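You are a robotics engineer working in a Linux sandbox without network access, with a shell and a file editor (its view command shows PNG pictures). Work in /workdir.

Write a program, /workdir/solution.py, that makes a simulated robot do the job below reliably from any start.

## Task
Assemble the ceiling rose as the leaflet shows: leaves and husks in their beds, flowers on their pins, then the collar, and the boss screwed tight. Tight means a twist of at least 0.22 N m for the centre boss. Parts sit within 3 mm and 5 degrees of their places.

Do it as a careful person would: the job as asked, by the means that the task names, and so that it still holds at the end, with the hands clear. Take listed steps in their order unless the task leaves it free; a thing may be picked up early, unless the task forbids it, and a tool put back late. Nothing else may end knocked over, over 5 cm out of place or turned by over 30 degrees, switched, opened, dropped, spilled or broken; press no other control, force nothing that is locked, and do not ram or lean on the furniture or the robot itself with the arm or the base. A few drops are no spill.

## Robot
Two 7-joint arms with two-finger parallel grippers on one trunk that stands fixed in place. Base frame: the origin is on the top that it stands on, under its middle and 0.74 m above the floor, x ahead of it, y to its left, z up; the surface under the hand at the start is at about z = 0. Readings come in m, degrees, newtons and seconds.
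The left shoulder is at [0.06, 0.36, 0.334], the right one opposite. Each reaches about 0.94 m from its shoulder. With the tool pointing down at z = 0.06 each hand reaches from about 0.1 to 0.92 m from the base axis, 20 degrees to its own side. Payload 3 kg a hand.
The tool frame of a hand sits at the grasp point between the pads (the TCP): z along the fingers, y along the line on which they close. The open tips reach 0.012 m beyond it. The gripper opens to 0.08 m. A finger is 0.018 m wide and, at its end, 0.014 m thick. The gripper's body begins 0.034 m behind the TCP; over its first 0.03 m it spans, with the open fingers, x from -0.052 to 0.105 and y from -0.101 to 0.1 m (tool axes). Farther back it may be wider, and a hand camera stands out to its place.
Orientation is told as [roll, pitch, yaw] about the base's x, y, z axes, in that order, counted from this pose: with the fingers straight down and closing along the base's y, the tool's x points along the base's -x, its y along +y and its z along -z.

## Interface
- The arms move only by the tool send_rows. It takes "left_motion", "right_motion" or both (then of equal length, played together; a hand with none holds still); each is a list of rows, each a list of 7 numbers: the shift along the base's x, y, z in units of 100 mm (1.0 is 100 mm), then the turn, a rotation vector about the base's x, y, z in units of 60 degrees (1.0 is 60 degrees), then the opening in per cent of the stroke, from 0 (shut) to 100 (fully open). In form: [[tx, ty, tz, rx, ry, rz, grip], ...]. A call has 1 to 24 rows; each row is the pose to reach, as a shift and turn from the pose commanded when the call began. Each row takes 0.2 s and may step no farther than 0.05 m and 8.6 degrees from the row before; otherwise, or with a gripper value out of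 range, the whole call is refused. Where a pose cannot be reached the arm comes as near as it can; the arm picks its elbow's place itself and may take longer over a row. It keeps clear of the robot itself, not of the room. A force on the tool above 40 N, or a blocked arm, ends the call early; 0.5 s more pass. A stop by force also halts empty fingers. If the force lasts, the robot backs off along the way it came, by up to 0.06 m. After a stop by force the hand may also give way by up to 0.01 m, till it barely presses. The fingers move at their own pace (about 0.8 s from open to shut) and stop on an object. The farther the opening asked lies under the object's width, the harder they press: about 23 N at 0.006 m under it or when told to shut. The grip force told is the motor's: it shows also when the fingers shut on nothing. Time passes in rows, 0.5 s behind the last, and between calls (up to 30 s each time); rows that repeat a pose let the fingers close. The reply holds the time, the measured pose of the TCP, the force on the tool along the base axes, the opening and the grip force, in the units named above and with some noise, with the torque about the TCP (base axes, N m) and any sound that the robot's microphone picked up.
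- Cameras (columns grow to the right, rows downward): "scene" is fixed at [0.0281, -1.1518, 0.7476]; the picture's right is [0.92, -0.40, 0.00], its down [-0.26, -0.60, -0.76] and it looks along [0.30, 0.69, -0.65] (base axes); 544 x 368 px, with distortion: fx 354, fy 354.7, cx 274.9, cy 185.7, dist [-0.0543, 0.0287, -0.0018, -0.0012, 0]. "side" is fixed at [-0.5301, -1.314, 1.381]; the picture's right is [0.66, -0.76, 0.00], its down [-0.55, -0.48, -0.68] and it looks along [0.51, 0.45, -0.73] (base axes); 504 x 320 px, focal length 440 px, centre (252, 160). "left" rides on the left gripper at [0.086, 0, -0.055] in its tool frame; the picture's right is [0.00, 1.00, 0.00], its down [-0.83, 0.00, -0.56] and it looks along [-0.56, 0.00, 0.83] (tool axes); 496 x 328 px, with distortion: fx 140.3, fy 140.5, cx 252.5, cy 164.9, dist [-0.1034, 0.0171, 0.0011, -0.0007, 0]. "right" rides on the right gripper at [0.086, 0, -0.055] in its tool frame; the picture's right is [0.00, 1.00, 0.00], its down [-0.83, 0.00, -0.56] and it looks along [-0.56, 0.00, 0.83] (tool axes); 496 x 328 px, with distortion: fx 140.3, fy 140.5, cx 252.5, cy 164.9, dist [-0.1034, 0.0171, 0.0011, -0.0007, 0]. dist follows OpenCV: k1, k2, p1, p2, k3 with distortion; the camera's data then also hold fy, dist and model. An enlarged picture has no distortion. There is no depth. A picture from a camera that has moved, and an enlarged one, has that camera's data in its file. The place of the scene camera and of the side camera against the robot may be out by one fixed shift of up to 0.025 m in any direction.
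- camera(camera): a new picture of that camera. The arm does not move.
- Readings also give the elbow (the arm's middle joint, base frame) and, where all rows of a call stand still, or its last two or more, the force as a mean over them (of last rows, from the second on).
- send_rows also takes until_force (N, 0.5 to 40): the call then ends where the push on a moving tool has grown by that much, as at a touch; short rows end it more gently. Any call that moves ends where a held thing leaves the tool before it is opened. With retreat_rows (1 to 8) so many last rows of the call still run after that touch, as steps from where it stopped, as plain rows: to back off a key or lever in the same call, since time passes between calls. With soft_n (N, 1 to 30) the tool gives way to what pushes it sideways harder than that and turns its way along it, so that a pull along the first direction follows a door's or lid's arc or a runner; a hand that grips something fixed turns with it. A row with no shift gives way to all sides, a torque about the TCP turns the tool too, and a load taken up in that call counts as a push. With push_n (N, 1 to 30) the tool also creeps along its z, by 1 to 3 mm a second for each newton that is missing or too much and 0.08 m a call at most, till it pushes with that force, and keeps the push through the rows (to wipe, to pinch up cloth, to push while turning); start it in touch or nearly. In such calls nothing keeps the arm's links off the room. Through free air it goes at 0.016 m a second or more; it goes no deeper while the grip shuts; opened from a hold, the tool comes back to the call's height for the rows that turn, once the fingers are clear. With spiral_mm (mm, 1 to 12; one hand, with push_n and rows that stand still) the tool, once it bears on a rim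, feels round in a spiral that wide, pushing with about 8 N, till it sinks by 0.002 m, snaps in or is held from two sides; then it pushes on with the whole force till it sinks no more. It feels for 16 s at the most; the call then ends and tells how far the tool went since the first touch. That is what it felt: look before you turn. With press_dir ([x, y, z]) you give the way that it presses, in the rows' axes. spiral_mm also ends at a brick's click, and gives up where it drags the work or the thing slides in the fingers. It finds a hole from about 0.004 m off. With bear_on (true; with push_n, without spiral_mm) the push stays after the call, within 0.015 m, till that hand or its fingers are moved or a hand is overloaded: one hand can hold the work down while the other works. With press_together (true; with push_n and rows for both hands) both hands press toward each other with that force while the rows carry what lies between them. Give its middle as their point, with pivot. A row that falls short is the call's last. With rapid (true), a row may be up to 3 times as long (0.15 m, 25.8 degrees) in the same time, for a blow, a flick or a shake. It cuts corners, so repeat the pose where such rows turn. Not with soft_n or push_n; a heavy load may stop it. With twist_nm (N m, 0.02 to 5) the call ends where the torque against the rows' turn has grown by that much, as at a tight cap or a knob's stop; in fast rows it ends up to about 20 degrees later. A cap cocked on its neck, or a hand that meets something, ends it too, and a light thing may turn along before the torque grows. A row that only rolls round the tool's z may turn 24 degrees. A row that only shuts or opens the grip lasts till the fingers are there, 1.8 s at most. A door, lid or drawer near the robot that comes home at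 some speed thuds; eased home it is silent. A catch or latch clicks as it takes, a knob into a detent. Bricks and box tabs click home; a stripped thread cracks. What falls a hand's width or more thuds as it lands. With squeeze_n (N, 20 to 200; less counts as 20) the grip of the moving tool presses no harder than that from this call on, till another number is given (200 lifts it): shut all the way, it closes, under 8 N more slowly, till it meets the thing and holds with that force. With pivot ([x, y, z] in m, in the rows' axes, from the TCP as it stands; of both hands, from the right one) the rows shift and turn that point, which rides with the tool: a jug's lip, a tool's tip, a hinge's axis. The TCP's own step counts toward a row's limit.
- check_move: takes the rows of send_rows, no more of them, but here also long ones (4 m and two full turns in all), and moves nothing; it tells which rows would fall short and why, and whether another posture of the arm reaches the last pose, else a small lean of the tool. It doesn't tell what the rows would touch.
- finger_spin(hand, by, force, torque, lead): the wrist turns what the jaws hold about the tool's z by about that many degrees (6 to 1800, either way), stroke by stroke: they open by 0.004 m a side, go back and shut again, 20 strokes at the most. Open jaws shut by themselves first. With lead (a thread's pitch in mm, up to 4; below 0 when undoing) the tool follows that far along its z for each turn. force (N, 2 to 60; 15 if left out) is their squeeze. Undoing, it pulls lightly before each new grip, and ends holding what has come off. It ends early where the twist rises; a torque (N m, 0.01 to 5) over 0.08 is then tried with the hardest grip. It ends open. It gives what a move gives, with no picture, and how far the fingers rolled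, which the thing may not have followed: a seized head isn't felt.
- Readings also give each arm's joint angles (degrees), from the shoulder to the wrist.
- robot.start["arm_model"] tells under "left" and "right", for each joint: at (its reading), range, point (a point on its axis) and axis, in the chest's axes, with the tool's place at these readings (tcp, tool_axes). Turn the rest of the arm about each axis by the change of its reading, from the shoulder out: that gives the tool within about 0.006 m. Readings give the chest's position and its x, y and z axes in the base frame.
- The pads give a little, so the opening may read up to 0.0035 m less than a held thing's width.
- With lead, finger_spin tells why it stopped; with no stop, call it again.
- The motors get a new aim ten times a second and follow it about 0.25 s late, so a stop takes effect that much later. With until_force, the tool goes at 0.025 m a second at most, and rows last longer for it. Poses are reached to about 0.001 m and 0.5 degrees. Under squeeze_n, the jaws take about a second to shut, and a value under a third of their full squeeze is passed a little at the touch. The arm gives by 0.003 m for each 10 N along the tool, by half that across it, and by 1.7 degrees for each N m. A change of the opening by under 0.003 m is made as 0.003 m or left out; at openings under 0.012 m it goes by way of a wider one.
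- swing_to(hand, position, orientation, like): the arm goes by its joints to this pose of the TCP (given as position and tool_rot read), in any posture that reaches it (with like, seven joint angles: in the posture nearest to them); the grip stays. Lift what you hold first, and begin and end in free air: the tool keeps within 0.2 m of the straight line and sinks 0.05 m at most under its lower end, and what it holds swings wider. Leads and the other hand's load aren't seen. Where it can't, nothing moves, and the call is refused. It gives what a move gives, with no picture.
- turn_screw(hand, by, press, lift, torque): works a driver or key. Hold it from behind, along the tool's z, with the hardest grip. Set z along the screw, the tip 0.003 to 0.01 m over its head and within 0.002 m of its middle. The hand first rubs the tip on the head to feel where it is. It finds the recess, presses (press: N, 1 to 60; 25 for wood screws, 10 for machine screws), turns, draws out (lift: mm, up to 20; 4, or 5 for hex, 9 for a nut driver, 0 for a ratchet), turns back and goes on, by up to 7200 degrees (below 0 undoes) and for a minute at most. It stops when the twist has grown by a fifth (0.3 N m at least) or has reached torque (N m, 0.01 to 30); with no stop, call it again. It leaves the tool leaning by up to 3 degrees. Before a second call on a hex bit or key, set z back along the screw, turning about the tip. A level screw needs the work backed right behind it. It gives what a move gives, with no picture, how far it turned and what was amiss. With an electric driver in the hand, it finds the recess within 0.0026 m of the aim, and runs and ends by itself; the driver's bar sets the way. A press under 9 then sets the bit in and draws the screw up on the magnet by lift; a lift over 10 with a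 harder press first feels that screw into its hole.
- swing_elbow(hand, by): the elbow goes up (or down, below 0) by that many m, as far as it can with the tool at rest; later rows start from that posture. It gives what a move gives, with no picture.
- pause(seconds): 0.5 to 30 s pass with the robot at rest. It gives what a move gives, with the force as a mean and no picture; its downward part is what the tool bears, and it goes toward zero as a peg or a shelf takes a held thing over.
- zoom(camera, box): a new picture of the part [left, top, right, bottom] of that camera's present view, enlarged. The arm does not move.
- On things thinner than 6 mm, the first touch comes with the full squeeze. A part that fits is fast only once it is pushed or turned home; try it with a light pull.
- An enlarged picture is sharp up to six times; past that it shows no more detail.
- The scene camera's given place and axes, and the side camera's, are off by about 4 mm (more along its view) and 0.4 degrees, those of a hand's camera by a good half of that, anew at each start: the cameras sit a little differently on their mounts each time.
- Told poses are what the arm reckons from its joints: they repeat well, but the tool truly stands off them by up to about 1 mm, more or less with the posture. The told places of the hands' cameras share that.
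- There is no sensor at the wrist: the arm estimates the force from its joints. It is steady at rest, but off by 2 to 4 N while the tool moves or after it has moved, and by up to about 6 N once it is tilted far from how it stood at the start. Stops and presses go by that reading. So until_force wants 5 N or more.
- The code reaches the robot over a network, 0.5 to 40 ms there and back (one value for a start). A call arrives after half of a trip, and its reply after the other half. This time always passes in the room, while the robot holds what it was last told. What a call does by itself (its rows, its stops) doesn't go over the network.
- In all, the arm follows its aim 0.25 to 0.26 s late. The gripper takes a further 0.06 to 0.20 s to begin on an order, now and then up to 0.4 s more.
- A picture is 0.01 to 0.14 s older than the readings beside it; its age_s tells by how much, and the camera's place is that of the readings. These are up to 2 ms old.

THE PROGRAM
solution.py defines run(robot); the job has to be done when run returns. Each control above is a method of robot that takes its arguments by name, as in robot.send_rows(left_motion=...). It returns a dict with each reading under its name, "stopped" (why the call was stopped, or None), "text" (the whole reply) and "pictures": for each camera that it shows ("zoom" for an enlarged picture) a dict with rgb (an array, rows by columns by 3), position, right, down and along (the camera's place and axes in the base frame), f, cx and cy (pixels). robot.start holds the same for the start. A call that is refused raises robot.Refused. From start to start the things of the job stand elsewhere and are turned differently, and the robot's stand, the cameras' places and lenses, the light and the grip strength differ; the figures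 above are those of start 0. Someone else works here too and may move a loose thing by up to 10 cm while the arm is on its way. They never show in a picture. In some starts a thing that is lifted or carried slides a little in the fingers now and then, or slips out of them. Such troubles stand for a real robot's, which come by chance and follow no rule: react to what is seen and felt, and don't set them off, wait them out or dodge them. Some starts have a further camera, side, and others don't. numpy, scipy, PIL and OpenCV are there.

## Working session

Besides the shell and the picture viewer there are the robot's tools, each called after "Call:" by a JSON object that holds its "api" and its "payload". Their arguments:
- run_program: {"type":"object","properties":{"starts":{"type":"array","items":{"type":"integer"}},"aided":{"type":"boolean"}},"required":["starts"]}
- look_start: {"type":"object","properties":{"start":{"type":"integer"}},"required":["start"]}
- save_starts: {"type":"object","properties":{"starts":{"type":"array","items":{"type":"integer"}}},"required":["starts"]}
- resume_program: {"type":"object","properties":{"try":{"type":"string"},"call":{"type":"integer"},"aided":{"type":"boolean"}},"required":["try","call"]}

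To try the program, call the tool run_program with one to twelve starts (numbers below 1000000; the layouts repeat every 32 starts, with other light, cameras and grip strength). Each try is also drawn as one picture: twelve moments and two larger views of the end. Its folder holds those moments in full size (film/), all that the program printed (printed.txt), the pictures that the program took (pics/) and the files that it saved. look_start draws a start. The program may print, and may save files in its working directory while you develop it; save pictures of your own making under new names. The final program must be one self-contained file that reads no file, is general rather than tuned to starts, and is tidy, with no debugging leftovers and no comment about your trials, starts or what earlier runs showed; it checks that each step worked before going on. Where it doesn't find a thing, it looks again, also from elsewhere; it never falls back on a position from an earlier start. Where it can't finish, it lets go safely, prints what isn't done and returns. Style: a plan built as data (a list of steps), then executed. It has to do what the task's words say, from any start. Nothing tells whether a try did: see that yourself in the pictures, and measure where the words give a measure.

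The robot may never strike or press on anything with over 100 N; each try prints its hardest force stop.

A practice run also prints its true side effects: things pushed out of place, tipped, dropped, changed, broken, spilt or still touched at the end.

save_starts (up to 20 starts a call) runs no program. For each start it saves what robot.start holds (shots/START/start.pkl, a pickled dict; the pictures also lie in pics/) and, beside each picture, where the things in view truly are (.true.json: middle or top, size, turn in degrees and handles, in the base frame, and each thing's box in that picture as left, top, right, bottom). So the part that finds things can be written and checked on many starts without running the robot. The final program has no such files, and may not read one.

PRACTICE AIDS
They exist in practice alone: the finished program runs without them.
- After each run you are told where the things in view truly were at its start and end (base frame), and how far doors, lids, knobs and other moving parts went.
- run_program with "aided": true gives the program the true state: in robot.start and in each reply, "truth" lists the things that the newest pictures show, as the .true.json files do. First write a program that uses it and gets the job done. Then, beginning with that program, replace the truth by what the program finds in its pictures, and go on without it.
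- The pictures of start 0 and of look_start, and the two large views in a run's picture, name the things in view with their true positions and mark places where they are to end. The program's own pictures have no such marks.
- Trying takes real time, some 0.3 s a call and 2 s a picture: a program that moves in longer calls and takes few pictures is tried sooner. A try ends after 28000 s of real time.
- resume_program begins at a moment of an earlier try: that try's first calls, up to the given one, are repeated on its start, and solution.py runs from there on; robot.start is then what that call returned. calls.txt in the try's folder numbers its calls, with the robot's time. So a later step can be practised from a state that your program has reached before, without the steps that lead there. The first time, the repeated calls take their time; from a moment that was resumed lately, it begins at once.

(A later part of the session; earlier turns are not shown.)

```bash
cd /workdir/dev && cat src/80_job.py src/90_run.py
```

```text
# ------------------------------------------------------------------- the work

class Job:
    """The steps of the job. Each checks its own result and raises Setback if that is wrong."""

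    def __init__(self, robot):
        readings = dict(robot.start)
        self.robot = robot
        self.arms = [Arm(robot, side, readings) for side in SIDES]
        self.scene = Scene()
        self.mishaps = []    # arms and tool poses that have gone wrong
        self.trail = None    # where a part last went astray
        self.unfound = []    # the kinds that the last search left lacking
        self.searches = 0

    # Moving

    def holder(self):
        return next((arm for arm in self.arms if arm.load), None)

    def go(self, arm, joints):
        solids = self.scene.solids()
        for other in self.arms:
            if other is not arm and abs(other.read("joint angles") - PARKED).max() > 10:
                other.travel(PARKED, solids)
        arm.travel(joints, solids)

    def hover(self, arm, reach):
        try:
            self.go(arm, reach.joints)
        except Setback:
            self.mishaps.append((arm.side, reach.way[-1]))
            raise
        arm.opening = 0 if arm.load else FULL_OPENING
        arm.glide(reach.way[0])

    def lower(self, arm, pose, kind):
        """Come down to a pose from its hover, ever slower. Tells whether nothing was in the way."""
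        hover, entry, _ = way_down(pose, kind)
        if not arm.can_glide(hover, entry, pose):
            self.mishaps.append((arm.side, pose))
            raise Setback(f"the {arm.side} arm does not reach down there")
        arm.hover = hover
        return (arm.glide(hover, *between(hover, entry, [0.6]), stride=0.012)
                and arm.glide(entry, stride=0.005, until_force=TOUCH)
                and arm.glide(pose, stride=0.0025, until_force=TOUCH))

    def rise(self, arm, kind):
        arm.glide(*way_down(arm.pose, kind)[1::-1], stride=0.012)

    # Looking

    def look_from(self, eye, target, points, turns=(0, 180), arms=None):
        """A view of some points from the given eye, or None if no camera gets there."""
        solids = self.scene.solids()
        for arm in arms or sorted(self.arms, key=lambda arm: length(SHOULDER[arm.side] - target)):
            joints = viewpoint(arm, np.array(eye), target, turns, solids)
            if joints is not None:
                try:
                    self.go(arm, joints)
                except Setback:
                    continue
                arm.set_fingers(0 if arm.load else FULL_OPENING)
                return arm.picture(points)
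        return None

    def views_of(self, spot, radius, slant):
        """Views of all within a radius (mm) of a spot, from one side after another."""
        for height, bearing in product((0.14, 0.26), (180, 60, 300, 120, 240, 0)):
            eye = spot + rot(2, bearing + 25 * self.searches) @ (slant, 0, 1) * (height + radius * MM)
            view = self.look_from(eye, spot, ring(radius, 0) + spot, range(0, 360, 45))
            if view:
                yield view.without([carry(self.scene.leaflet, BACKDROP[0])])

    def overviews(self):
        """Wide views of where a part went astray and then of the whole table, each time from other places."""
        shift = rot(2, 130 * self.searches) @ (0.05 * bool(self.searches), 0, 0)
        self.searches += 1
        middle = self.scene.plate[:3, 3] + shift
        spots = [] if self.trail is None else [self.trail * (1, 1, 0) + shift, self.trail * (1, 1, 0) - 2 * shift]
        spots += [middle + (x, y, 0) for row, y in enumerate((-0.45, -0.15, 0.15, 0.45))
                  for x in (-0.15, 0.18)[::(-1) ** row]]
        for spot in spots:
            eye = (np.clip(spot[0], middle[0] - 0.05, middle[0] + 0.1), spot[1], 0.5)
            view = self.look_from(eye, spot, block((-240, 240), (-250, 250), (0,)) + spot)
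            if view:
                yield view

    def note_parts(self, view):
        """Bring the list of the parts that lie upright on the table up to date with a view."""
        scene = self.scene
        askew = [points for part in scene.loose if part.askew() for points in part.bulk()]
        for part in find_parts(view.without([carry(scene.plate, PLATE_DISC), carry(scene.leaflet, BACKDROP[0])] + askew)):
            if scene.in_work_area(part.middle()):
                scene.add(part)

    def note_part(self, arm, part):
        """An upright part as the hand that hovers over it sees it."""
        view = arm.picture(carry(part.pose, ring(100, 0)))
        self.scene.forget(part)
        self.note_parts(view)
        found = find_again(view, part)
        if not found:
            raise Lost(part, "is not where it was")
        return self.scene.add(found)

    def note_plate(self, view):
        plate = find_plate(view, self.scene.plate, 3, 0, self.scene.fittings())
        if plate is None:
            self.locate_plate()
            raise Setback("the plate is not where it was")
        self.scene.plate = plate

    def note_load(self, arm):
        """Measure how the part lies in the hand. Tells whether that worked."""
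        view = arm.picture(carry(arm.held().pose, np.concatenate(arm.load.kind.bulk) * 1.2))
        pose = find_in_hand(view, arm.pose, arm.load, arm.read("finger_gap"))
        if pose is not None:
            arm.load.pose = pose
        return pose is not None

    # Taking stock

    def lift_hands(self):
        for arm in self.arms:
            if not arm.glide(raised(arm.pose, max(0.4 - arm.pose[2, 3], 0))):
                raise Setback(f"the {arm.side} hand does not rise")

    def locate_plate(self):
        for y in (-0.15, 0.25, -0.5):
            view = self.look_from((0.33, y, 0.5), (0.33, y, 0), block((100, 560), (-520, 520), (0,)) + (0, y, 0))
            middle = spot_plate(view) if view else None
            if middle is None:
                continue
            view = self.look_from(middle + (0, -np.copysign(0.15, middle[1]), 0.36), middle,
                                  ring(170, FLOOR) + middle, turns=range(0, 360, 90))
            axes = np.eye(3) if self.scene.plate is None else self.scene.plate[:3, :3]
            plate = find_plate(view, frame(middle, axes), 12, 30, self.scene.fittings()) if view else None
            if plate is not None:
                self.scene.plate = plate
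                return
        raise Setback("the backplate is not to be seen")

    def locate_leaflet(self):
        middle = self.scene.plate[:3, 3]
        for y in (0, 0.1, -0.1):
            view = self.look_from(middle + (0.1, y, 0.48), middle + (0.2, 0, 0),
                                  block((100, 350), (-300, 300), (0, 100)) + middle)
            self.scene.leaflet = find_leaflet(view, self.scene.plate) if view else None
            if self.scene.leaflet is not None:
                return
        raise Setback("the leaflet is not to be seen")

    def check_camera(self, side):
        """Find how a hand's camera sits on its mount and sees colours, from views of the plate from several sides."""
        arm, plate = self.arms[SIDES.index(side)], self.scene.plate
        views = []
        for bearing, distance, height, turn in CAMERA_STATIONS:
            eye = plate[:3, 3] + rot(2, bearing) @ (distance, 0, height)
            target = plate[:3, 3] if turn == 180 else eye * (1, 1, 0)
            view = self.look_from(eye, target, carry(plate, ring(145, FLOOR)), [bearing + turn], [arm])
            if view:
                views.append(view)
            if len(views) == 6:
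                break
        arm.mount, self.scene.plate = true_mount(views, plate)
        arm.cast = np.median([np.median(view.tint[view.without([carry(plate, PLATE_DISC)]).hidden == 0])
                              for view in views])

    def survey(self):
        for view in self.overviews():
            self.note_parts(view)
        self.unfound = []

    def lacking(self):
        """The kinds of which not all parts are accounted for."""
        known = [part.kind for part in self.scene.parts() + [arm.load for arm in self.arms if arm.load]]
        return [kind for kind in KINDS if known.count(kind) < kind.count]

    def examine(self, spot):
        """Look at a spot from three sides, and note a lacking part that lies there in any attitude."""
        views = list(islice(self.views_of(spot, 85, 0.5), 3))
        finds = [find_stray(views, kind, spot, self.scene.parts()) for kind in self.lacking() if len(views) > 1]
        part, merit = max(finds, key=lambda find: find[1], default=(None, 0))
        if merit > 0.4:
            self.scene.add(part)

    def seek(self):
        """Examine all plaster that no known part accounts for, till no part is lacking."""
        scene, tried = self.scene, []
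        trail = scene.plate[:3, 3] if self.trail is None else self.trail
        for view in self.overviews():
            known = [carry(scene.leaflet, BACKDROP[0])] + [points for part in scene.parts() for points in part.bulk()]
            patches_seen = [(np.r_[border.mean(axis=0), 0.02], any(kind.pink == pink for kind in self.lacking()))
                            for border, pink in plaster_patches(view.without(known), 0.02)]
            for spot, _ in sorted(patches_seen, key=lambda patch: length(patch[0] - trail) - 0.2 * patch[1]):
                if self.lacking() and scene.in_work_area(spot) and all(length(spot - other) > 0.025 for other in tried):
                    tried.append(spot)
                    self.examine(spot)
            self.note_parts(view)
            if not self.lacking():
                break
        self.trail, self.unfound = None, self.lacking()

    # Handling the parts

    def choose(self, place):
        """The next thing to do toward filling a place: a move there, or to a better spot on the table."""
        scene, goals = self.scene, self.scene.goals(place)
        for part in filter(Part.askew, scene.loose):
            move = Planner(scene, part, self.mishaps).rescue(self.arms, part)
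            if move:
                return move
        parts = sorted((part for part in scene.loose if part.kind is place.kind and not part.askew()),
                       key=lambda part: apart(part.pose, goals[0]))
        planners, found = [(part, Planner(scene, part, self.mishaps)) for part in parts], []
        for part, planner in planners:
            found += filter(None, [planner.move(self.arms, part, goals)])
            if found and found[-1].cost < EASY:
                return found[-1]
        best = min(found, key=lambda move: move.cost, default=None)
        for grasps, (part, planner) in product((neat_grasps, rough_grasps), planners):
            relay = planner.relay(self.arms, part, goals, grasps(place.kind))
            if relay and not (best and best.cost < relay.cost + 4):
                best = relay
            if best and best.cost < EASY + 6:
                break
        if not best:
            scene.loose = [part for part in scene.loose if part.kind is not place.kind]
            self.survey()
            raise Setback(f"no {place.kind.name} was to be had")
        return best

    def pick(self, move):
        arm, grasp, kind = move.arm, move.grasp, move.part.kind
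        self.hover(arm, move.pick)
        part = move.part if move.part.askew() else self.note_part(arm, move.part)
        pose = nearest([pose @ grasp.onset for pose in alike(part.pose, kind)], arm.pose)
        opening, gap = Planner(self.scene, part, self.mishaps).finger_room(pose, grasp.span)
        if gap < MM or length(step_between(arm.pose, pose)[3:]) > 16:
            raise Setback(f"a {kind.name} has to be taken another way")
        arm.set_fingers(opening)
        free = self.lower(arm, pose, kind)
        self.scene.forget(part)
        if free:
            arm.set_fingers(0)
            if abs(arm.read("finger_gap") - grasp.width) < 6 * MM:
                arm.load = Part(kind, inverse(arm.pose) @ pose @ inverse(grasp.pose))
                self.rise(arm, kind)
                return
        arm.set_fingers(opening)
        self.rise(arm, kind)
        self.mishaps.append((arm.side, pose))
        raise Lost(part, "has escaped the fingers")

    def let_go(self, arm, opening):
        """Release the load and rise from it. Gives the part as it was let go."""
        part, arm.load = arm.held(), None
        arm.set_fingers(min(opening, arm.read("finger_gap") + 9 * MM))
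        self.rise(arm, part.kind)
        arm.set_fingers(FULL_OPENING)
        self.trail = part.middle()
        return part

    def set_aside(self, arm, goals=()):
        """Put the load on a free spot of the table, if possible one from which it can reach a goal."""
        self.note_load(arm)
        planner = Planner(self.scene, arm.load, self.mishaps)
        reach = planner.way_aside(self.arms, arm, arm.load, arm.read("finger_gap") + MM, goals)
        if not reach:
            raise Setback(f"there is no room to put a {arm.load.kind.name} down")
        self.hover(arm, reach)
        self.lower(arm, reach.way[-1], arm.load.kind)
        part = self.let_go(arm, reach.opening).grounded()
        if part.askew():
            self.examine(part.upright().middle())
        else:
            self.scene.add(part)

    def insert(self, arm, place):
        """Lower the load from the hover into its place. Tells whether it has gone in."""
        scene, kind = self.scene, place.kind
        pose = raised(nearest(scene.goals(place), arm.held().pose), -0.3 * MM) @ inverse(arm.load.pose)
        if Planner(scene, arm.load, self.mishaps).finger_room(pose, arm.read("finger_gap"))[1] < 0:
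            return False
        self.lower(arm, pose, kind)
        if kind.repeats > 1 and 4 < scene.misfit(arm.held(), place)[2] < kind.entry:
            arm.glide(push_n=TOUCH, spiral_mm=3, press_dir=[0, 0, -1])
        self.note_load(arm)
        misfit = scene.misfit(arm.held(), place)
        if misfit[2] > 3:
            self.rise(arm, kind)
            return False
        if abs(misfit[5]) > 1.2 and kind in (FLOWER, COLLAR):
            arm.glide(spun(arm.held().pose, -misfit[5]) @ inverse(arm.load.pose), until_force=TOUCH)
        return True

    def seat(self, arm, place):
        """Bring the load to its place and let go there; or keep it, if it does not go in."""
        for _ in range(3):
            goals, planner = self.scene.goals(place), Planner(self.scene, arm.load, self.mishaps)
            reach = planner.best_reach(arm, goals @ inverse(arm.load.pose), arm.read("finger_gap") + MM)
            if not reach or reach.cost > 2 * EASY:
                return
            self.hover(arm, reach)
            self.note_plate(arm.picture(carry(goals[0], ring(85, 0))).without(arm.held().bulk()))
            if not self.note_load(arm):
                return
            if self.insert(arm, place):
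                part = self.let_go(arm, reach.opening)
                view = arm.picture(carry(goals[0], ring(85, 0)))
                self.note_plate(view.without(part.bulk()))
                self.check_place(place, view)
                return
        self.mishaps.append((arm.side, reach.way[-1]))

    def check_place(self, place, view):
        """Count a place as filled if a view, or else a closer look, shows its part in it."""
        scene, due = self.scene, self.scene.due(place)
        scene.filled = [other for other in scene.filled if other is not place]
        nearer = [points for other in scene.parts() for points in other.bulk()
                  if length(points.mean(axis=0) - view.pose[:3, 3]) < length(due.middle() - view.pose[:3, 3]) - 0.015]
        found = find_again(view.without(nearer), due)
        if found and scene.sits_right(found, place):
            scene.add(found)
        else:
            self.examine(due.middle())
        if not scene.holds_its_part(place):
            raise Lost(due, "does not sit in its place")

    def fit_part(self, place):
        for _ in range(6):
            if not self.holder() and self.lacking() not in ([], self.unfound):
                self.seek()
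            if self.scene.holds_its_part(place):
                return
            goals, direct = self.scene.goals(place), True
            if not self.holder():
                move = self.choose(place)
                self.pick(move)
                direct = apart(move.goal, goals[0]) < MM
            arm = self.holder()
            wanted = arm.load.kind is place.kind
            if wanted and direct:
                self.seat(arm, place)
            if arm.load:
                self.set_aside(arm, goals if wanted else ())
        raise Setback(f"the {place.kind.name} does not go into its place")

    def inspect(self, places):
        """Make sure that all of some places still hold their parts."""
        for place in places:
            self.fit_part(place)
        view = next(self.views_of(self.scene.plate[:3, 3], PLATE_RADIUS + 15, 0.15), None)
        if not view:
            raise Setback("no camera gets over the plate")
        self.note_plate(view)
        for place in places:
            self.check_place(place, view)

    def run_down(self, arm, grip_height):
        """Turn the boss till it is tight on the collar, backing off where it binds before. Tells whether it is."""
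        for _ in range(12):
            stop = arm.spin(900)
            rest = (arm.pose[2, 3] - grip_height) / MM - COLLAR_TOP
            if "twist" in stop and rest > 3:
                arm.spin(-360)
            elif "twist" in stop or rest < -3:
                return "twist" in stop
        return False

    def screw_boss(self, place):
        """Run the boss down its thread and tighten it."""
        self.fit_part(place)
        scene, boss = self.scene, self.scene.due(place)
        others = [other for other in scene.filled if other is not place]
        planner = Planner(replace(scene, filled=others), boss, self.mishaps)
        reaches = {arm: planner.best_reach(arm, scene.goals(place) @ hand_pose(0, 0, 9), 37 * MM) for arm in self.arms}
        arm = min(filter(reaches.get, self.arms), key=lambda arm: reaches[arm].cost, default=None)
        if not arm:
            raise Setback("no hand reaches the boss from above")
        self.hover(arm, reaches[arm])
        self.note_plate(arm.picture(carry(boss.pose, ring(85, 0))))
        grip = scene.due(place).pose @ inverse(boss.pose) @ reaches[arm].way[-1]
        arm.set_fingers(reaches[arm].opening)
        tight = self.lower(arm, grip, BOSS) and self.run_down(arm, grip[2, 3] - boss.pose[2, 3])
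        arm.set_fingers(reaches[arm].opening)
        self.rise(arm, BOSS)
        arm.set_fingers(FULL_OPENING)
        for view in chain([arm.picture(carry(boss.pose, ring(85, 0)))], islice(self.views_of(boss.middle(), 85, 0.6), 3)):
            self.note_plate(view)
            height = boss_height(view, scene.plate)
            if height:
                break
        else:
            self.check_place(place, view)
            raise Setback("the boss's height is not to be seen")
        place.offset[2, 3] = height * MM
        if not tight or height > COLLAR_TOP + 3:
            self.mishaps.append((arm.side, grip))
            raise Setback("the boss is not tight on the collar")

    def put_down(self):
        if self.holder():
            self.set_aside(self.holder())

    def clear_hands(self):
        """Park the arms. A part that has found no better spot is set down on whatever lies below it."""
        arm = self.holder()
        if arm:
            arm.glide(raised(arm.pose, -arm.pose[2, 3]), until_force=TOUCH)
            self.let_go(arm, FULL_OPENING)
        self.go(self.arms[0], PARKED)


# ------------------------------------------------------------------- the plan

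@dataclass
class Step:
    title: str
    action: object
    details: tuple = ()
    tries: int = 3


def make_plan():
    def place(kind, bearing, radius, height, turn):
        return Place(kind, frame(rot(2, bearing) @ (radius, 0, height) * MM, rot(2, turn)))

    places = ([place(LEAF, sector, 82, SEAT, sector) for sector in SECTORS]
              + [place(HUSK, sector + 30, 79, SEAT, sector + 30) for sector in SECTORS]
              + [place(FLOWER, sector + 30, PIN_RADIUS, SEAT, 0) for sector in SECTORS])
    collar, boss = place(COLLAR, 0, 0, HUB_TOP + 0.5, 0), place(BOSS, 0, 0, THREAD_START, 0)
    return [Step("lift the hands", Job.lift_hands),
            Step("find the backplate", Job.locate_plate),
            Step("find the leaflet", Job.locate_leaflet),
            *[Step(f"check the {side} camera", Job.check_camera, (side,)) for side in SIDES],
            Step("measure the leaflet", Job.locate_leaflet),
            Step("find the parts", Job.survey),
            *[Step(f"fit {place.kind.name} {count % 6 + 1}", Job.fit_part, (place,), tries=8)
              for count, place in enumerate(places)],
            Step("check leaves, husks and flowers", Job.inspect, (places,), tries=6),
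            Step("fit the collar", Job.fit_part, (collar,), tries=8),
            Step("set the boss on the stud", Job.fit_part, (boss,), tries=8),
            Step("screw the boss tight", Job.screw_boss, (boss,)),
            Step("check the whole rose", Job.inspect, (places + [collar, boss],), tries=1)]


def carry_out(job, step):
    """Tells whether the step has worked within its tries."""
    for _ in range(step.tries):
        try:
            step.action(job, *step.details)
            return True
        except (Setback, job.robot.Refused) as setback:
            print(f"{step.title}: {setback}")
            if isinstance(setback, Lost):
                job.trail = setback.spot
    return False


def run(robot):
    job, plan = Job(robot), make_plan()
    while plan and carry_out(job, plan[0]):
        plan.pop(0)
    carry_out(job, Step("put down what is held", Job.put_down))
    last = Step("clear the hands", Job.clear_hands)
    if not carry_out(job, last):
        plan.append(last)
    print("Not done: " + "; ".join(step.title for step in plan) if plan else "The rose is assembled.")
```

```bash
cd /workdir/dev && cat src/55_scene.py src/20_shapes.py
```

```text
# ----------------------------------------------------------------- the scene

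def alike(pose, kind):
    """All poses in which a part looks the same as in the given one."""
    return [spun(pose, turn * 360 / kind.repeats) for turn in range(kind.repeats)]


def nearest(poses, pose):
    """The one of some poses that is turned most like the given one."""
    return min(poses, key=lambda other: length(step_between(pose, other)[3:]))


@dataclass(eq=False)
class Part:
    kind: Kind
    pose: np.ndarray

    def bulk(self):
        return [carry(self.pose, points) for points in self.kind.bulk]

    def middle(self):
        return carry(self.pose, (0, 0, self.kind.waist * MM))

    def askew(self):
        """Whether it lies otherwise than upright on the table."""
        return tilt(self.pose) > 1 or self.pose[2, 3] > MM

    def upright(self):
        """The part as it would stand on the table below."""
        turn = Rotation.align_vectors([(0, 0, 1)], [self.pose[:3, 2]])[0].as_matrix()
        return Part(self.kind, frame(self.middle() * (1, 1, 0), turn @ self.pose[:3, :3]))

    def grounded(self):
        """The part set exactly on the table, and upright, as far as it nearly lies so."""
        heights = carry(self.pose, self.kind.surface)[..., 2]
        if heights.min() > 5 * MM:
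            return self
        level = np.ptp(heights[1]) < 7 * MM and tilt(self.pose) < 90
        return self.upright() if level else Part(self.kind, raised(self.pose, -heights.min()))

    def skin(self):
        """Balls along the part's foot."""
        points = carry(self.pose, self.kind.surface[1, ::3])
        return np.c_[points, np.full(len(points), 3 * MM)]


@dataclass(eq=False)
class Place:
    """Where a part belongs on the plate."""
    kind: Kind
    offset: np.ndarray


# What the robot keeps its hands away from: the arms' feet and the pole between them.
ROBOT_STAND = [Solid(points) for points in (
    *[drum(90, 150) + SHOULDER[side] * (1, 1, 0) for side in SIDES],
    *[block((-190, -30), (-105, 105), (0, 120)) + SHOULDER[side] * (1, 1, 0) for side in SIDES],
    *[block((-190, 15), (-105, 105), (0, 25)) + SHOULDER[side] * (1, 1, 0) for side in SIDES],
    np.concatenate([block((-60, 0), (-25, 25), (110,)), block((-200, -100), (-25, 25), (900,))]),
    drum(56, 70), block((-70, 80), (-29, 29), (55, 118)))]
TABLE = block((-1500, 1500), (-1500, 1500), (-500, 0))
# From the plate: what else stands on the bench, low at first and then taller.
NEIGHBOURS = [block((-500, 500), (550, 1500), (0, 40)), block((-500, 500), (630, 1500), (0, 300))]
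UNSEEN_BACKDROP = [block((450, 1500), (-1500, 1500), (0, 280)), block((690, 1500), (-1500, 1500), (0, 1500))]


@dataclass
class Scene:
    """What is known of the table."""
    plate: np.ndarray = None
    leaflet: np.ndarray = None
    loose: list = field(default_factory=list)     # parts that wait
    filled: list = field(default_factory=list)    # places that hold their part

    def parts(self):
        return self.loose + [self.due(place) for place in self.filled]

    def add(self, part):
        """Take a loose part into the list, instead of any that was thought to lie there."""
        self.loose = [other for other in self.loose if length(other.middle() - part.middle()) > 12 * MM] + [part]
        return part

    def forget(self, part):
        self.loose = [other for other in self.loose if other is not part]

    def in_work_area(self, spot):
        beside_robot = spot[0] > 0 and clearance(np.array([[*spot, 0]]), ROBOT_STAND) > 0
        return beside_robot and -0.65 < spot[1] - self.plate[1, 3] < 0.58

    def fittings(self):
        """Clouds of points, in the plate's frame, for all that stands up from it."""
        return PLATE_HUB + [carry(place.offset, points) for place in self.filled for points in place.kind.bulk]

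    def due(self, place):
        """The part as it should lie in a place."""
        return Part(place.kind, self.plate @ place.offset)

    def goals(self, place):
        return alike(self.plate @ place.offset, place.kind)

    def misfit(self, part, place):
        """The step from its place to a part."""
        return step_between(nearest(self.goals(place), part.pose), part.pose)

    def sits_right(self, part, place):
        if part.kind is not place.kind:
            return False
        misfit = self.misfit(part, place)
        foot = carry(nudged(np.eye(4), misfit), part.kind.surface[1])
        return (length(misfit[:2]) < 2.5 and foot[:, 2].max() < 3 * MM and tilt(part.pose) < 15
                and (abs(misfit[5]) < 3.5 or place.kind is BOSS))

    def holds_its_part(self, place):
        """Whether a place is filled. A loose part that has been seen to sit right in it fills it from now on."""
        part = next((part for part in self.loose if self.sits_right(part, place)), None)
        if part and place not in self.filled:
            self.forget(part)
            self.filled.append(place)
        return place in self.filled

    def solids(self, without=None):
        clouds = [TABLE] + [points for part in self.loose if part is not without for points in part.bulk()]
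        clouds += UNSEEN_BACKDROP if self.leaflet is None else [carry(self.leaflet, points) for points in BACKDROP]
        if self.plate is not None:
            clouds += [carry(self.plate, points) for points in [PLATE_DISC] + PLATE_TRIM + self.fittings()]
            clouds += [points + self.plate[:3, 3] for points in NEIGHBOURS]
        return [Solid(points) for points in clouds]


# ------------------------------------------------------------------- the kit
# A part's frame is in the middle of its underside. Its surface is a stack of
# rings with equally many points. The tables of this section are in mm.

def blade(edge):
    """A leaf-like part from rows of x, half width, edge height, rib height."""
    edge = np.array(edge, float)
    half = np.concatenate([np.linspace(a, b, int((b[0] - a[0]) / 3) + 1, endpoint=False)
                           for a, b in zip(edge, edge[1:])] + [edge[-1:]])
    across = np.array([[1, share, 1, 1] for share in (-0.6, -0.2, 0.2, 0.6)])
    x, y, side, rib = np.concatenate([half * [1, -1, 1, 1], edge[-1] * across,
                                      half[::-1], edge[0] * across[::-1]]).T
    rings = [(0, 0 * side), (1, 0 * side), (1, side / 3), (1, side * 2 / 3), (1, side),
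             (0.6, 0.3 * side + 0.7 * rib), (0, rib)]
    return np.array([np.c_[x, y * share, z] for share, z in rings]) * MM


def rosette(petals, rings):
    """A round part from rows of radius, height, and what both lose between petals."""
    angle = np.radians(np.arange(0, 360, 5.0))
    swell = np.abs(np.cos(petals * angle / 2))
    notch = 1 - swell ** 0.7
    return np.array([np.c_[(r - dr * notch) * np.cos(angle), (r - dr * notch) * np.sin(angle),
                           z - dz * notch] for r, z, dr, dz in rings]) * MM


def turned(profile, count=72):
    """A round surface from rows of radius and height."""
    return np.array([ring(radius, height, count) for radius, height in profile])


def ring(radius, height, count=16):
    return rot(2, np.arange(count) * 360 / count) @ (radius, 0, height) * MM


def drum(radius, top):
    return np.concatenate([ring(radius, 0), ring(radius, top)])


def mirrored(half):
    """The corners of a shape, from those on one side of its x axis."""
    half = np.array(half, float)
    return np.concatenate([half * (1, -1, 1), half[::-1]]) * MM


def prism(half, top):
    return np.concatenate([mirrored([(x, y, z) for x, y in half]) for z in (0, top)])


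def block(xs, ys, zs):
    return np.array(list(product(xs, ys, zs))) * MM


def crease(corners, spacing=1.5):
    """Points and directions along a closed line that is bright on its left and dark on its right."""
    return np.array([(point, unit(end - start)) for start, end in zip(corners, np.roll(corners, -1, axis=0))
                     for point in np.linspace(start, end, int(length(end - start) / MM / spacing) + 3)[1:-1]])


@dataclass(eq=False)
class Kind:
    name: str
    count: int
    pink: bool
    repeats: int         # how often it looks the same in one turn
    entry: float         # from how far over its place it has to go straight down
    waist: float         # the height of its middle
    grips: list          # x, turn, setback, width, height of the fingertips, and a cost
    spans: list          # where fingers can hold it in any attitude: x, their way of closing, and the width
    bulk: list           # clouds of points whose hulls hold it
    surface: np.ndarray
    creases: list        # lines where its top meets a side
    holes: list

    @property
    def over(self):
        """The step that turns it upside down."""
        return frame((0, 0, 2 * self.waist * MM), rot(0, 180))

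    @cached_property
    def corners(self):
        """The corners of its hull, from its middle."""
        points = self.surface.reshape(-1, 3)
        return points[ConvexHull(points).vertices] - (0, 0, self.waist * MM)

    def settled(self, ups):
        """Which of its directions point up in the end, if it is set down with the given ones up."""
        for stride in np.geomspace(0.08, 0.004, 120):
            foot = self.corners[(ups @ self.corners.T).argmin(axis=-1)]
            ups = unit(ups + stride * unit(np.cross(ups, np.cross(foot, ups))))
        return ups


LEAF_SURFACE = blade([
    (-52.8, 7.9, 13.4, 13.7), (-46, 8.7, 13.4, 15), (-41.5, 8.2, 13.5, 17), (-36, 10.5, 13.5, 18.3),
    (-25.7, 12.1, 13.4, 18), (-21, 11.2, 13.4, 18.3), (-15, 14, 13.6, 19.8), (-5.3, 15.5, 13.4, 19),
    (0.4, 14.2, 13.6, 19.6), (5.5, 17.4, 13.5, 20.4), (15.1, 18.8, 13.6, 19.4), (20.7, 15, 13.7, 19.7),
    (26.5, 16.6, 13.7, 20), (37.7, 14.8, 13.4, 17), (42.1, 9.6, 13.3, 17), (47.1, 7.4, 13.5, 16),
    (52.8, 3, 13.3, 13.3)])
HUSK_SURFACE = blade([
    (-18.9, 3.9, 18.4, 18.4), (-13.4, 5, 18.4, 20.3), (-9.4, 4.9, 18.5, 21.3), (-3.5, 7, 18.7, 22.3),
    (5.9, 8.7, 18.8, 21.8), (10, 7.5, 18.7, 21.7), (13.5, 7.4, 18.8, 21.6), (18.9, 6.1, 18.9, 18.9)])
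FLOWER_SURFACE = rosette(6, [
    (0, 0, 0, 0), (16.9, 0, 2.2, 0), (16.9, 4, 2.2, 0), (16.9, 9, 2.2, 0), (16.8, 12.2, 1.9, 0.5),
    (15.7, 14.6, 1.1, 2.7), (13.9, 16.2, 1.5, 2.8), (7.9, 17, 1, 2.1), (0, 15.6, 0, 0)])
COLLAR_SURFACE = rosette(12, [
    (0, 0, 0, 0), (43.6, 0, 5.4, 0), (43.6, 5.7, 5.4, 0), (40, 7, 6, 2), (20, 7, 0, 2),
    (20, 13, 0, 0), (20, 19, 0, 0), (19.9, 26, 0, 0), (0, 26, 0, 0)])
BOSS_SURFACE = turned([
    (0, 0), (17, 0), (17, 6), (17, 12), (17, 18.5), (19, 18.5), (19, 23), (15, 23), (15, 27),
    (14.5, 31.5), (10.9, 39.2), (4, 45), (2.2, 48.8), (0, 48.8)])
SPOKES = unit(ring(1, 0, 12)[:6])

LEAF = Kind("leaf", count=6, pink=False, repeats=1, entry=25, waist=9.5,
            grips=[(14, turn, 0, 38, 7, 0) for turn in (0, 180)],
            spans=[(14, (0, 1, 0), 38), (14, (0, 0, 1), 20), (-15, (0, 0, 1), 20)],
            bulk=[prism([(-53, 8), (14.4, 19), (38, 15), (53, 3)], 19)],
            surface=LEAF_SURFACE, creases=[crease(LEAF_SURFACE[4])], holes=[])
HUSK = Kind("husk", count=6, pink=True, repeats=1, entry=25, waist=10.5,
            grips=[(x, turn, 0, 19, 7, cost) for x, cost in ((10, 0), (13, 1)) for turn in (0, 180)]
            + [(0, turn, 0, 38, 10, 3) for turn in (90, 270)],
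            spans=[(6, (0, 1, 0), 19), (0, (1, 0, 0), 38), (2, (0, 0, 1), 22)],
            bulk=[prism([(-19, 4), (8, 9.5), (19, 6)], 22)],
            surface=HUSK_SURFACE, creases=[crease(HUSK_SURFACE[4])], holes=[])
FLOWER = Kind("flower", count=6, pink=False, repeats=6, entry=25, waist=8,
              grips=[(0, turn, back, 33, tips, cost + turn % 60 / 30) for turn in range(0, 360, 30)
                     for back, tips, cost in ((0, 3.5, 0), (0, 7, 1), (3, 10, 3))],
              spans=[(0, way, 33) for way in SPOKES] + [(0, (0, 0, 1), 17)],
              bulk=[drum(17, 17)],
              surface=FLOWER_SURFACE, creases=[], holes=[crease(ring(3.5, 15.8, 48)[::-1])])
COLLAR = Kind("collar", count=1, pink=True, repeats=12, entry=50, waist=14,
              grips=[(0, turn, 0, 39, 10, 0) for turn in range(0, 360, 30)],
              spans=[(0, way, 39) for way in SPOKES],
              bulk=[drum(44, 7), drum(20, 26)],
              surface=COLLAR_SURFACE, creases=[crease(COLLAR_SURFACE[-2], 3)],
              holes=[crease(ring(5.65, 26, 48)[::-1])])
BOSS = Kind("boss", count=1, pink=False, repeats=12, entry=20, waist=18,
            grips=[(0, turn, 0, 37, 9, 0) for turn in range(0, 360, 30)],
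            spans=[(0, way, 37) for way in SPOKES],
            bulk=[drum(19, 23), drum(15, 49)],
            surface=BOSS_SURFACE, creases=[], holes=[])
KINDS = (LEAF, HUSK, FLOWER, COLLAR, BOSS)

# The backplate's frame lies on the table, with x along a leaf's bed.
PLATE_RADIUS, FLOOR, RIM_TOP, HUB_TOP, STUD_TOP, PIN_RADIUS = 156, 21, 26.3, 41, 82.5, 123
BED_WALLS = {0: [(24.97, 11.15), (96.41, 22.97), (121.23, 18.85), (139.17, 4.6)],
             30: [(56.03, 7.25), (87.3, 13.62), (102.04, 8.96)]}
SECTORS = range(0, 360, 60)
PINS = ring(PIN_RADIUS, 0, 12)[1::2]
PLATE_DISC = drum(PLATE_RADIUS + 2, FLOOR)
PLATE_HUB = [drum(22, HUB_TOP), drum(5, STUD_TOP)]
PLATE_TRIM = [drum(3, 39) + pin for pin in PINS] + [
    prism(wall, RIM_TOP) @ rot(2, turn + sector).T for turn, wall in BED_WALLS.items() for sector in SECTORS]
OUTER_FEET = np.concatenate([crease(mirrored([(x, y, FLOOR) for x, y in wall]) @ rot(2, turn + sector).T, 4)
                             for turn, wall in BED_WALLS.items() for sector in SECTORS])
INNER_FEET = np.stack([OUTER_FEET[:, 0] + OUTER_FEET[:, 1] @ rot(2, -90) * 2.9 * MM, -OUTER_FEET[:, 1]], axis=1)
PLATE_SURFACE = turned([(0, 0), (PLATE_RADIUS, 0), (PLATE_RADIUS, 15.3), (152.6, FLOOR), (0, FLOOR)], 180)
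PIN_SURFACE = turned([(0, FLOOR), (3, FLOOR), (3, 26), (3, 31), (3, 36), (1.5, 39), (0, 39)], 8)
SEAT, COLLAR_TOP, THREAD_START, THREAD_PITCH = FLOOR + 0.5, 67.5, 76.5, 1.5

# The leaflet's frame is in the middle of its foot. It leans on a stand in front of the wall.
LEAFLET = mirrored([(0, 210, 4), (149, 210, 262)])
LEAFLET_RIM = np.array([edge for edge in crease(LEAFLET, 5) if edge[0, 2] < 0.25])
BACKDROP = [np.concatenate([LEAFLET, block((0, 200), (-210, 210), (0,))]),
            block((205, 900), (-2000, 2000), (0, 1500))]
```

```bash
cd /workdir/dev && ls /workdir /workdir/tries 2>/dev/null | head -120; cat rec.py; cat t28.py
```

```text
/workdir:
dev
pics
runs
shots
solution.py
start0
view


# ---- development recorder
import pickle,sys,time,traceback
LOG=[];TR=[];_S={}
np.set_printoptions(suppress=True,precision=1,linewidth=200)
def tr(*a): TR.append(f"{_S['job'].arms[0].readings['time_s']:.0f}s #{_S.get('n',0)} "+' '.join(str(x) for x in a))
def _wrap(cls,name,after=None,before=None):
    f=getattr(cls,name)
    def g(self,*a,**k):
        b=before(self,*a,**k) if before else None
        r=f(self,*a,**k)
        if after: after(self,r,b,*a,**k)
        return r
    setattr(cls,name,g)
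def _state():
    sc=_S['job'].scene
    return dict(mounts={a.side:a.mount for a in _S['job'].arms},casts={a.side:a.cast for a in _S['job'].arms},plate=sc.plate,leaflet=sc.leaflet,loose=[(p.kind.name,p.pose) for p in sc.loose],filled=[(p.kind.name,p.offset) for p in sc.filled])
class _Rob:
    def __init__(s,r): s._r=r;s.start=r.start;s.Refused=r.Refused
    def __getattr__(s,n):
        def f(**k):
            _S['n']=_S.get('n',0)+1
            try: r=getattr(s._r,n)(**k)
            except s.Refused as e: tr('REFUSED',n,str(e)[:150],np.array(k.get('like',[])));raise
            if n=='zoom': _S['pic']=r['pictures']['zoom'];_S['truth']=r.get('truth')
            x=[l for l in r['text'].split('\n') if not l.startswith(('left_','right_','left joints','right joints','chest','time','every row','stops so far','stopped in'))]
            if n!='zoom' and (x or r.get('stopped')): tr(n,str(r.get('stopped'))[:95],x)
            return r
        return f
def _pic(arm,v,b,*a,**k):
    tag='<'.join([f.name for f in traceback.extract_stack()[-3::-1] if f.name!='g'][:4])
    LOG.append(dict(tag=tag,side=arm.side,pic=_S['pic'],mount=arm.mount,cast=arm.cast,hidden=np.packbits(v.hidden),tool=arm.pose,gap=float(arm.read('finger_gap')),load=arm.load and (arm.load.kind.name,arm.load.pose),points=a[0],truth=_S['truth'],n=_S['n'],q={s:arm.readings[s+'_joint angles'] for s in SIDES},**_state()))
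_wrap(Arm,'picture',_pic)
_wrap(Job,'__init__',lambda s,*a:_S.update(job=s))
_wrap(Job,'check_camera',lambda s,r,b,side:tr('mount',side,s.arms[SIDES.index(side)].mount.round(2).tolist(),s.scene.plate[:2,3]/MM,round(heading(s.scene.plate[:,0]),2)))
_wrap(Job,'survey',lambda s,*a:tr('survey',[sum(p.kind is k for p in s.scene.loose) for k in KINDS]))
_wrap(Job,'choose',lambda s,m,*a:tr('==',m.part.kind.name,m.arm.side,m.part.pose[:2,3]/MM,'->',m.goal[:3,3]/MM,'pitch',round(np.degrees(np.arcsin(m.pick.way[-1][2,0]))),f'ASKEW {tilt(m.part.pose):.0f} w{m.grasp.width/MM:.0f}'*int(m.part.askew()),'ROUGH'*(m.grasp.onset is not m.grasp.pose),'cost',round(m.cost,1)))
_wrap(Job,'note_load',lambda s,r,b,arm,*a,**k:tr(f' load p{len(LOG)-1}',r,step_between(np.eye(4),arm.load.pose@inverse(b)),'gap',arm.read('finger_gap')/MM),lambda s,arm,*a,**k:arm.load.pose)
_wrap(Job,'note_plate',lambda s,r,b,*a:tr(f' plate p{len(LOG)-1}',step_between(b,s.scene.plate)[[0,1,2,5]]),lambda s,*a:s.scene.plate)
_wrap(Job,'lower',lambda s,r,b,arm,pose,*a:tr(' lower',r,(arm.pose[:3,3]-pose[:3,3])/MM,'F',arm.read('force')-b),lambda s,arm,*a:arm.read('force'))
_wrap(Arm,'set_fingers',lambda s,r,b,o:o==0 and tr(' shut',s.read('finger_gap')/MM,s.read('gripper_force')))
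_wrap(Scene,'sits_right',lambda s,r,b,p,pl:p.kind is pl.kind and apart(p.pose,s.due(pl).pose)<.02 and (not r or sys._getframe(2).f_code.co_name!='check_place') and tr(f' SEATED {pl.kind.name} p{len(LOG)-1}',s.misfit(p,pl),'' if r else 'WRONG'))
_wrap(Planner,'way_aside',lambda s,r,b,arms,arm,ld,*a:sys._getframe(2).f_code.co_name=='set_aside' and r and tr(' aside',r.way[-1][:3,3]/MM,'tool tilt',round(180-tilt(r.way[-1])),'part tilt',round(tilt(r.way[-1]@ld.pose)),'cost',round(r.cost,1)))
_fs=find_stray
def find_stray(V,k,spot,kn):
    p,m=_fs(V,k,spot,kn);tr(f' STRAY p{len(LOG)-1}',len(V),k.name,spot/MM,'->',p.middle()/MM,'tilt',round(tilt(p.pose)),'merit',round(m,2));return p,m
_wrap(Job,'note_part',lambda s,r,b,arm,p:tr(f' part p{len(LOG)-1}',step_between(p.pose,r.pose)[[0,1,5]]))
_run=run;_print=print
def print(*a): tr('PRINT',*a);_print(*a)
def run(robot):
    try:
        _run(_Rob(robot))
        if 'extra' in globals(): extra(_S['job'])
    except Exception: tr('CRASH',traceback.format_exc());_print('CRASH',traceback.format_exc()[-150:])
    finally:
        tr('cpu',round(time.process_time()));pickle.dump(LOG,open('log.pkl','wb'));open('trace.txt','w').write('\n'.join(TR)+'\n')
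# postures for a leaf place
from plantest import *
np.set_printoptions(precision=0)
L=load(sys.argv[1]);e=L[int(sys.argv[2])];sc=scene_of(e);xy=np.array([float(sys.argv[3]),float(sys.argv[4])])*MM
pl=min(places(),key=lambda p:length(sc.due(p).pose[:2,3]-xy));job=mkjob(sc);P=Planner(sc,sc.due(pl),[]);print(sc.plate[:2,3]/MM,e['q'])
for arm in job.arms:
  for g in neat_grasps(pl.kind):
    T=sc.due(pl).pose@g.pose;Q=postures(arm.side,T);r=P.reach(arm,T,g.width)
    if not len(Q): continue
    Q=Q[np.argsort(strain(Q))];q=Q[0];Lp=link_poses(arm.side,q);outer=np.concatenate([arm_balls(Lp,range(2,7)),carry_balls(Lp[6],HAND_BALLS)])
    print(arm.side,'turn',round(heading(g.pose[:,1])-90),'pitch',pitch(g.pose),len(Q),q,f'strain {strain(q):.1f} fing {P.finger_room(T,g.width)[1]/MM:.0f} room',np.array(arm.room(q,P.solids))/MM,'stand',round(clearance(outer,ROBOT_STAND)/MM),'|',r and (r.joints,round(float(r.cost),1)))
```

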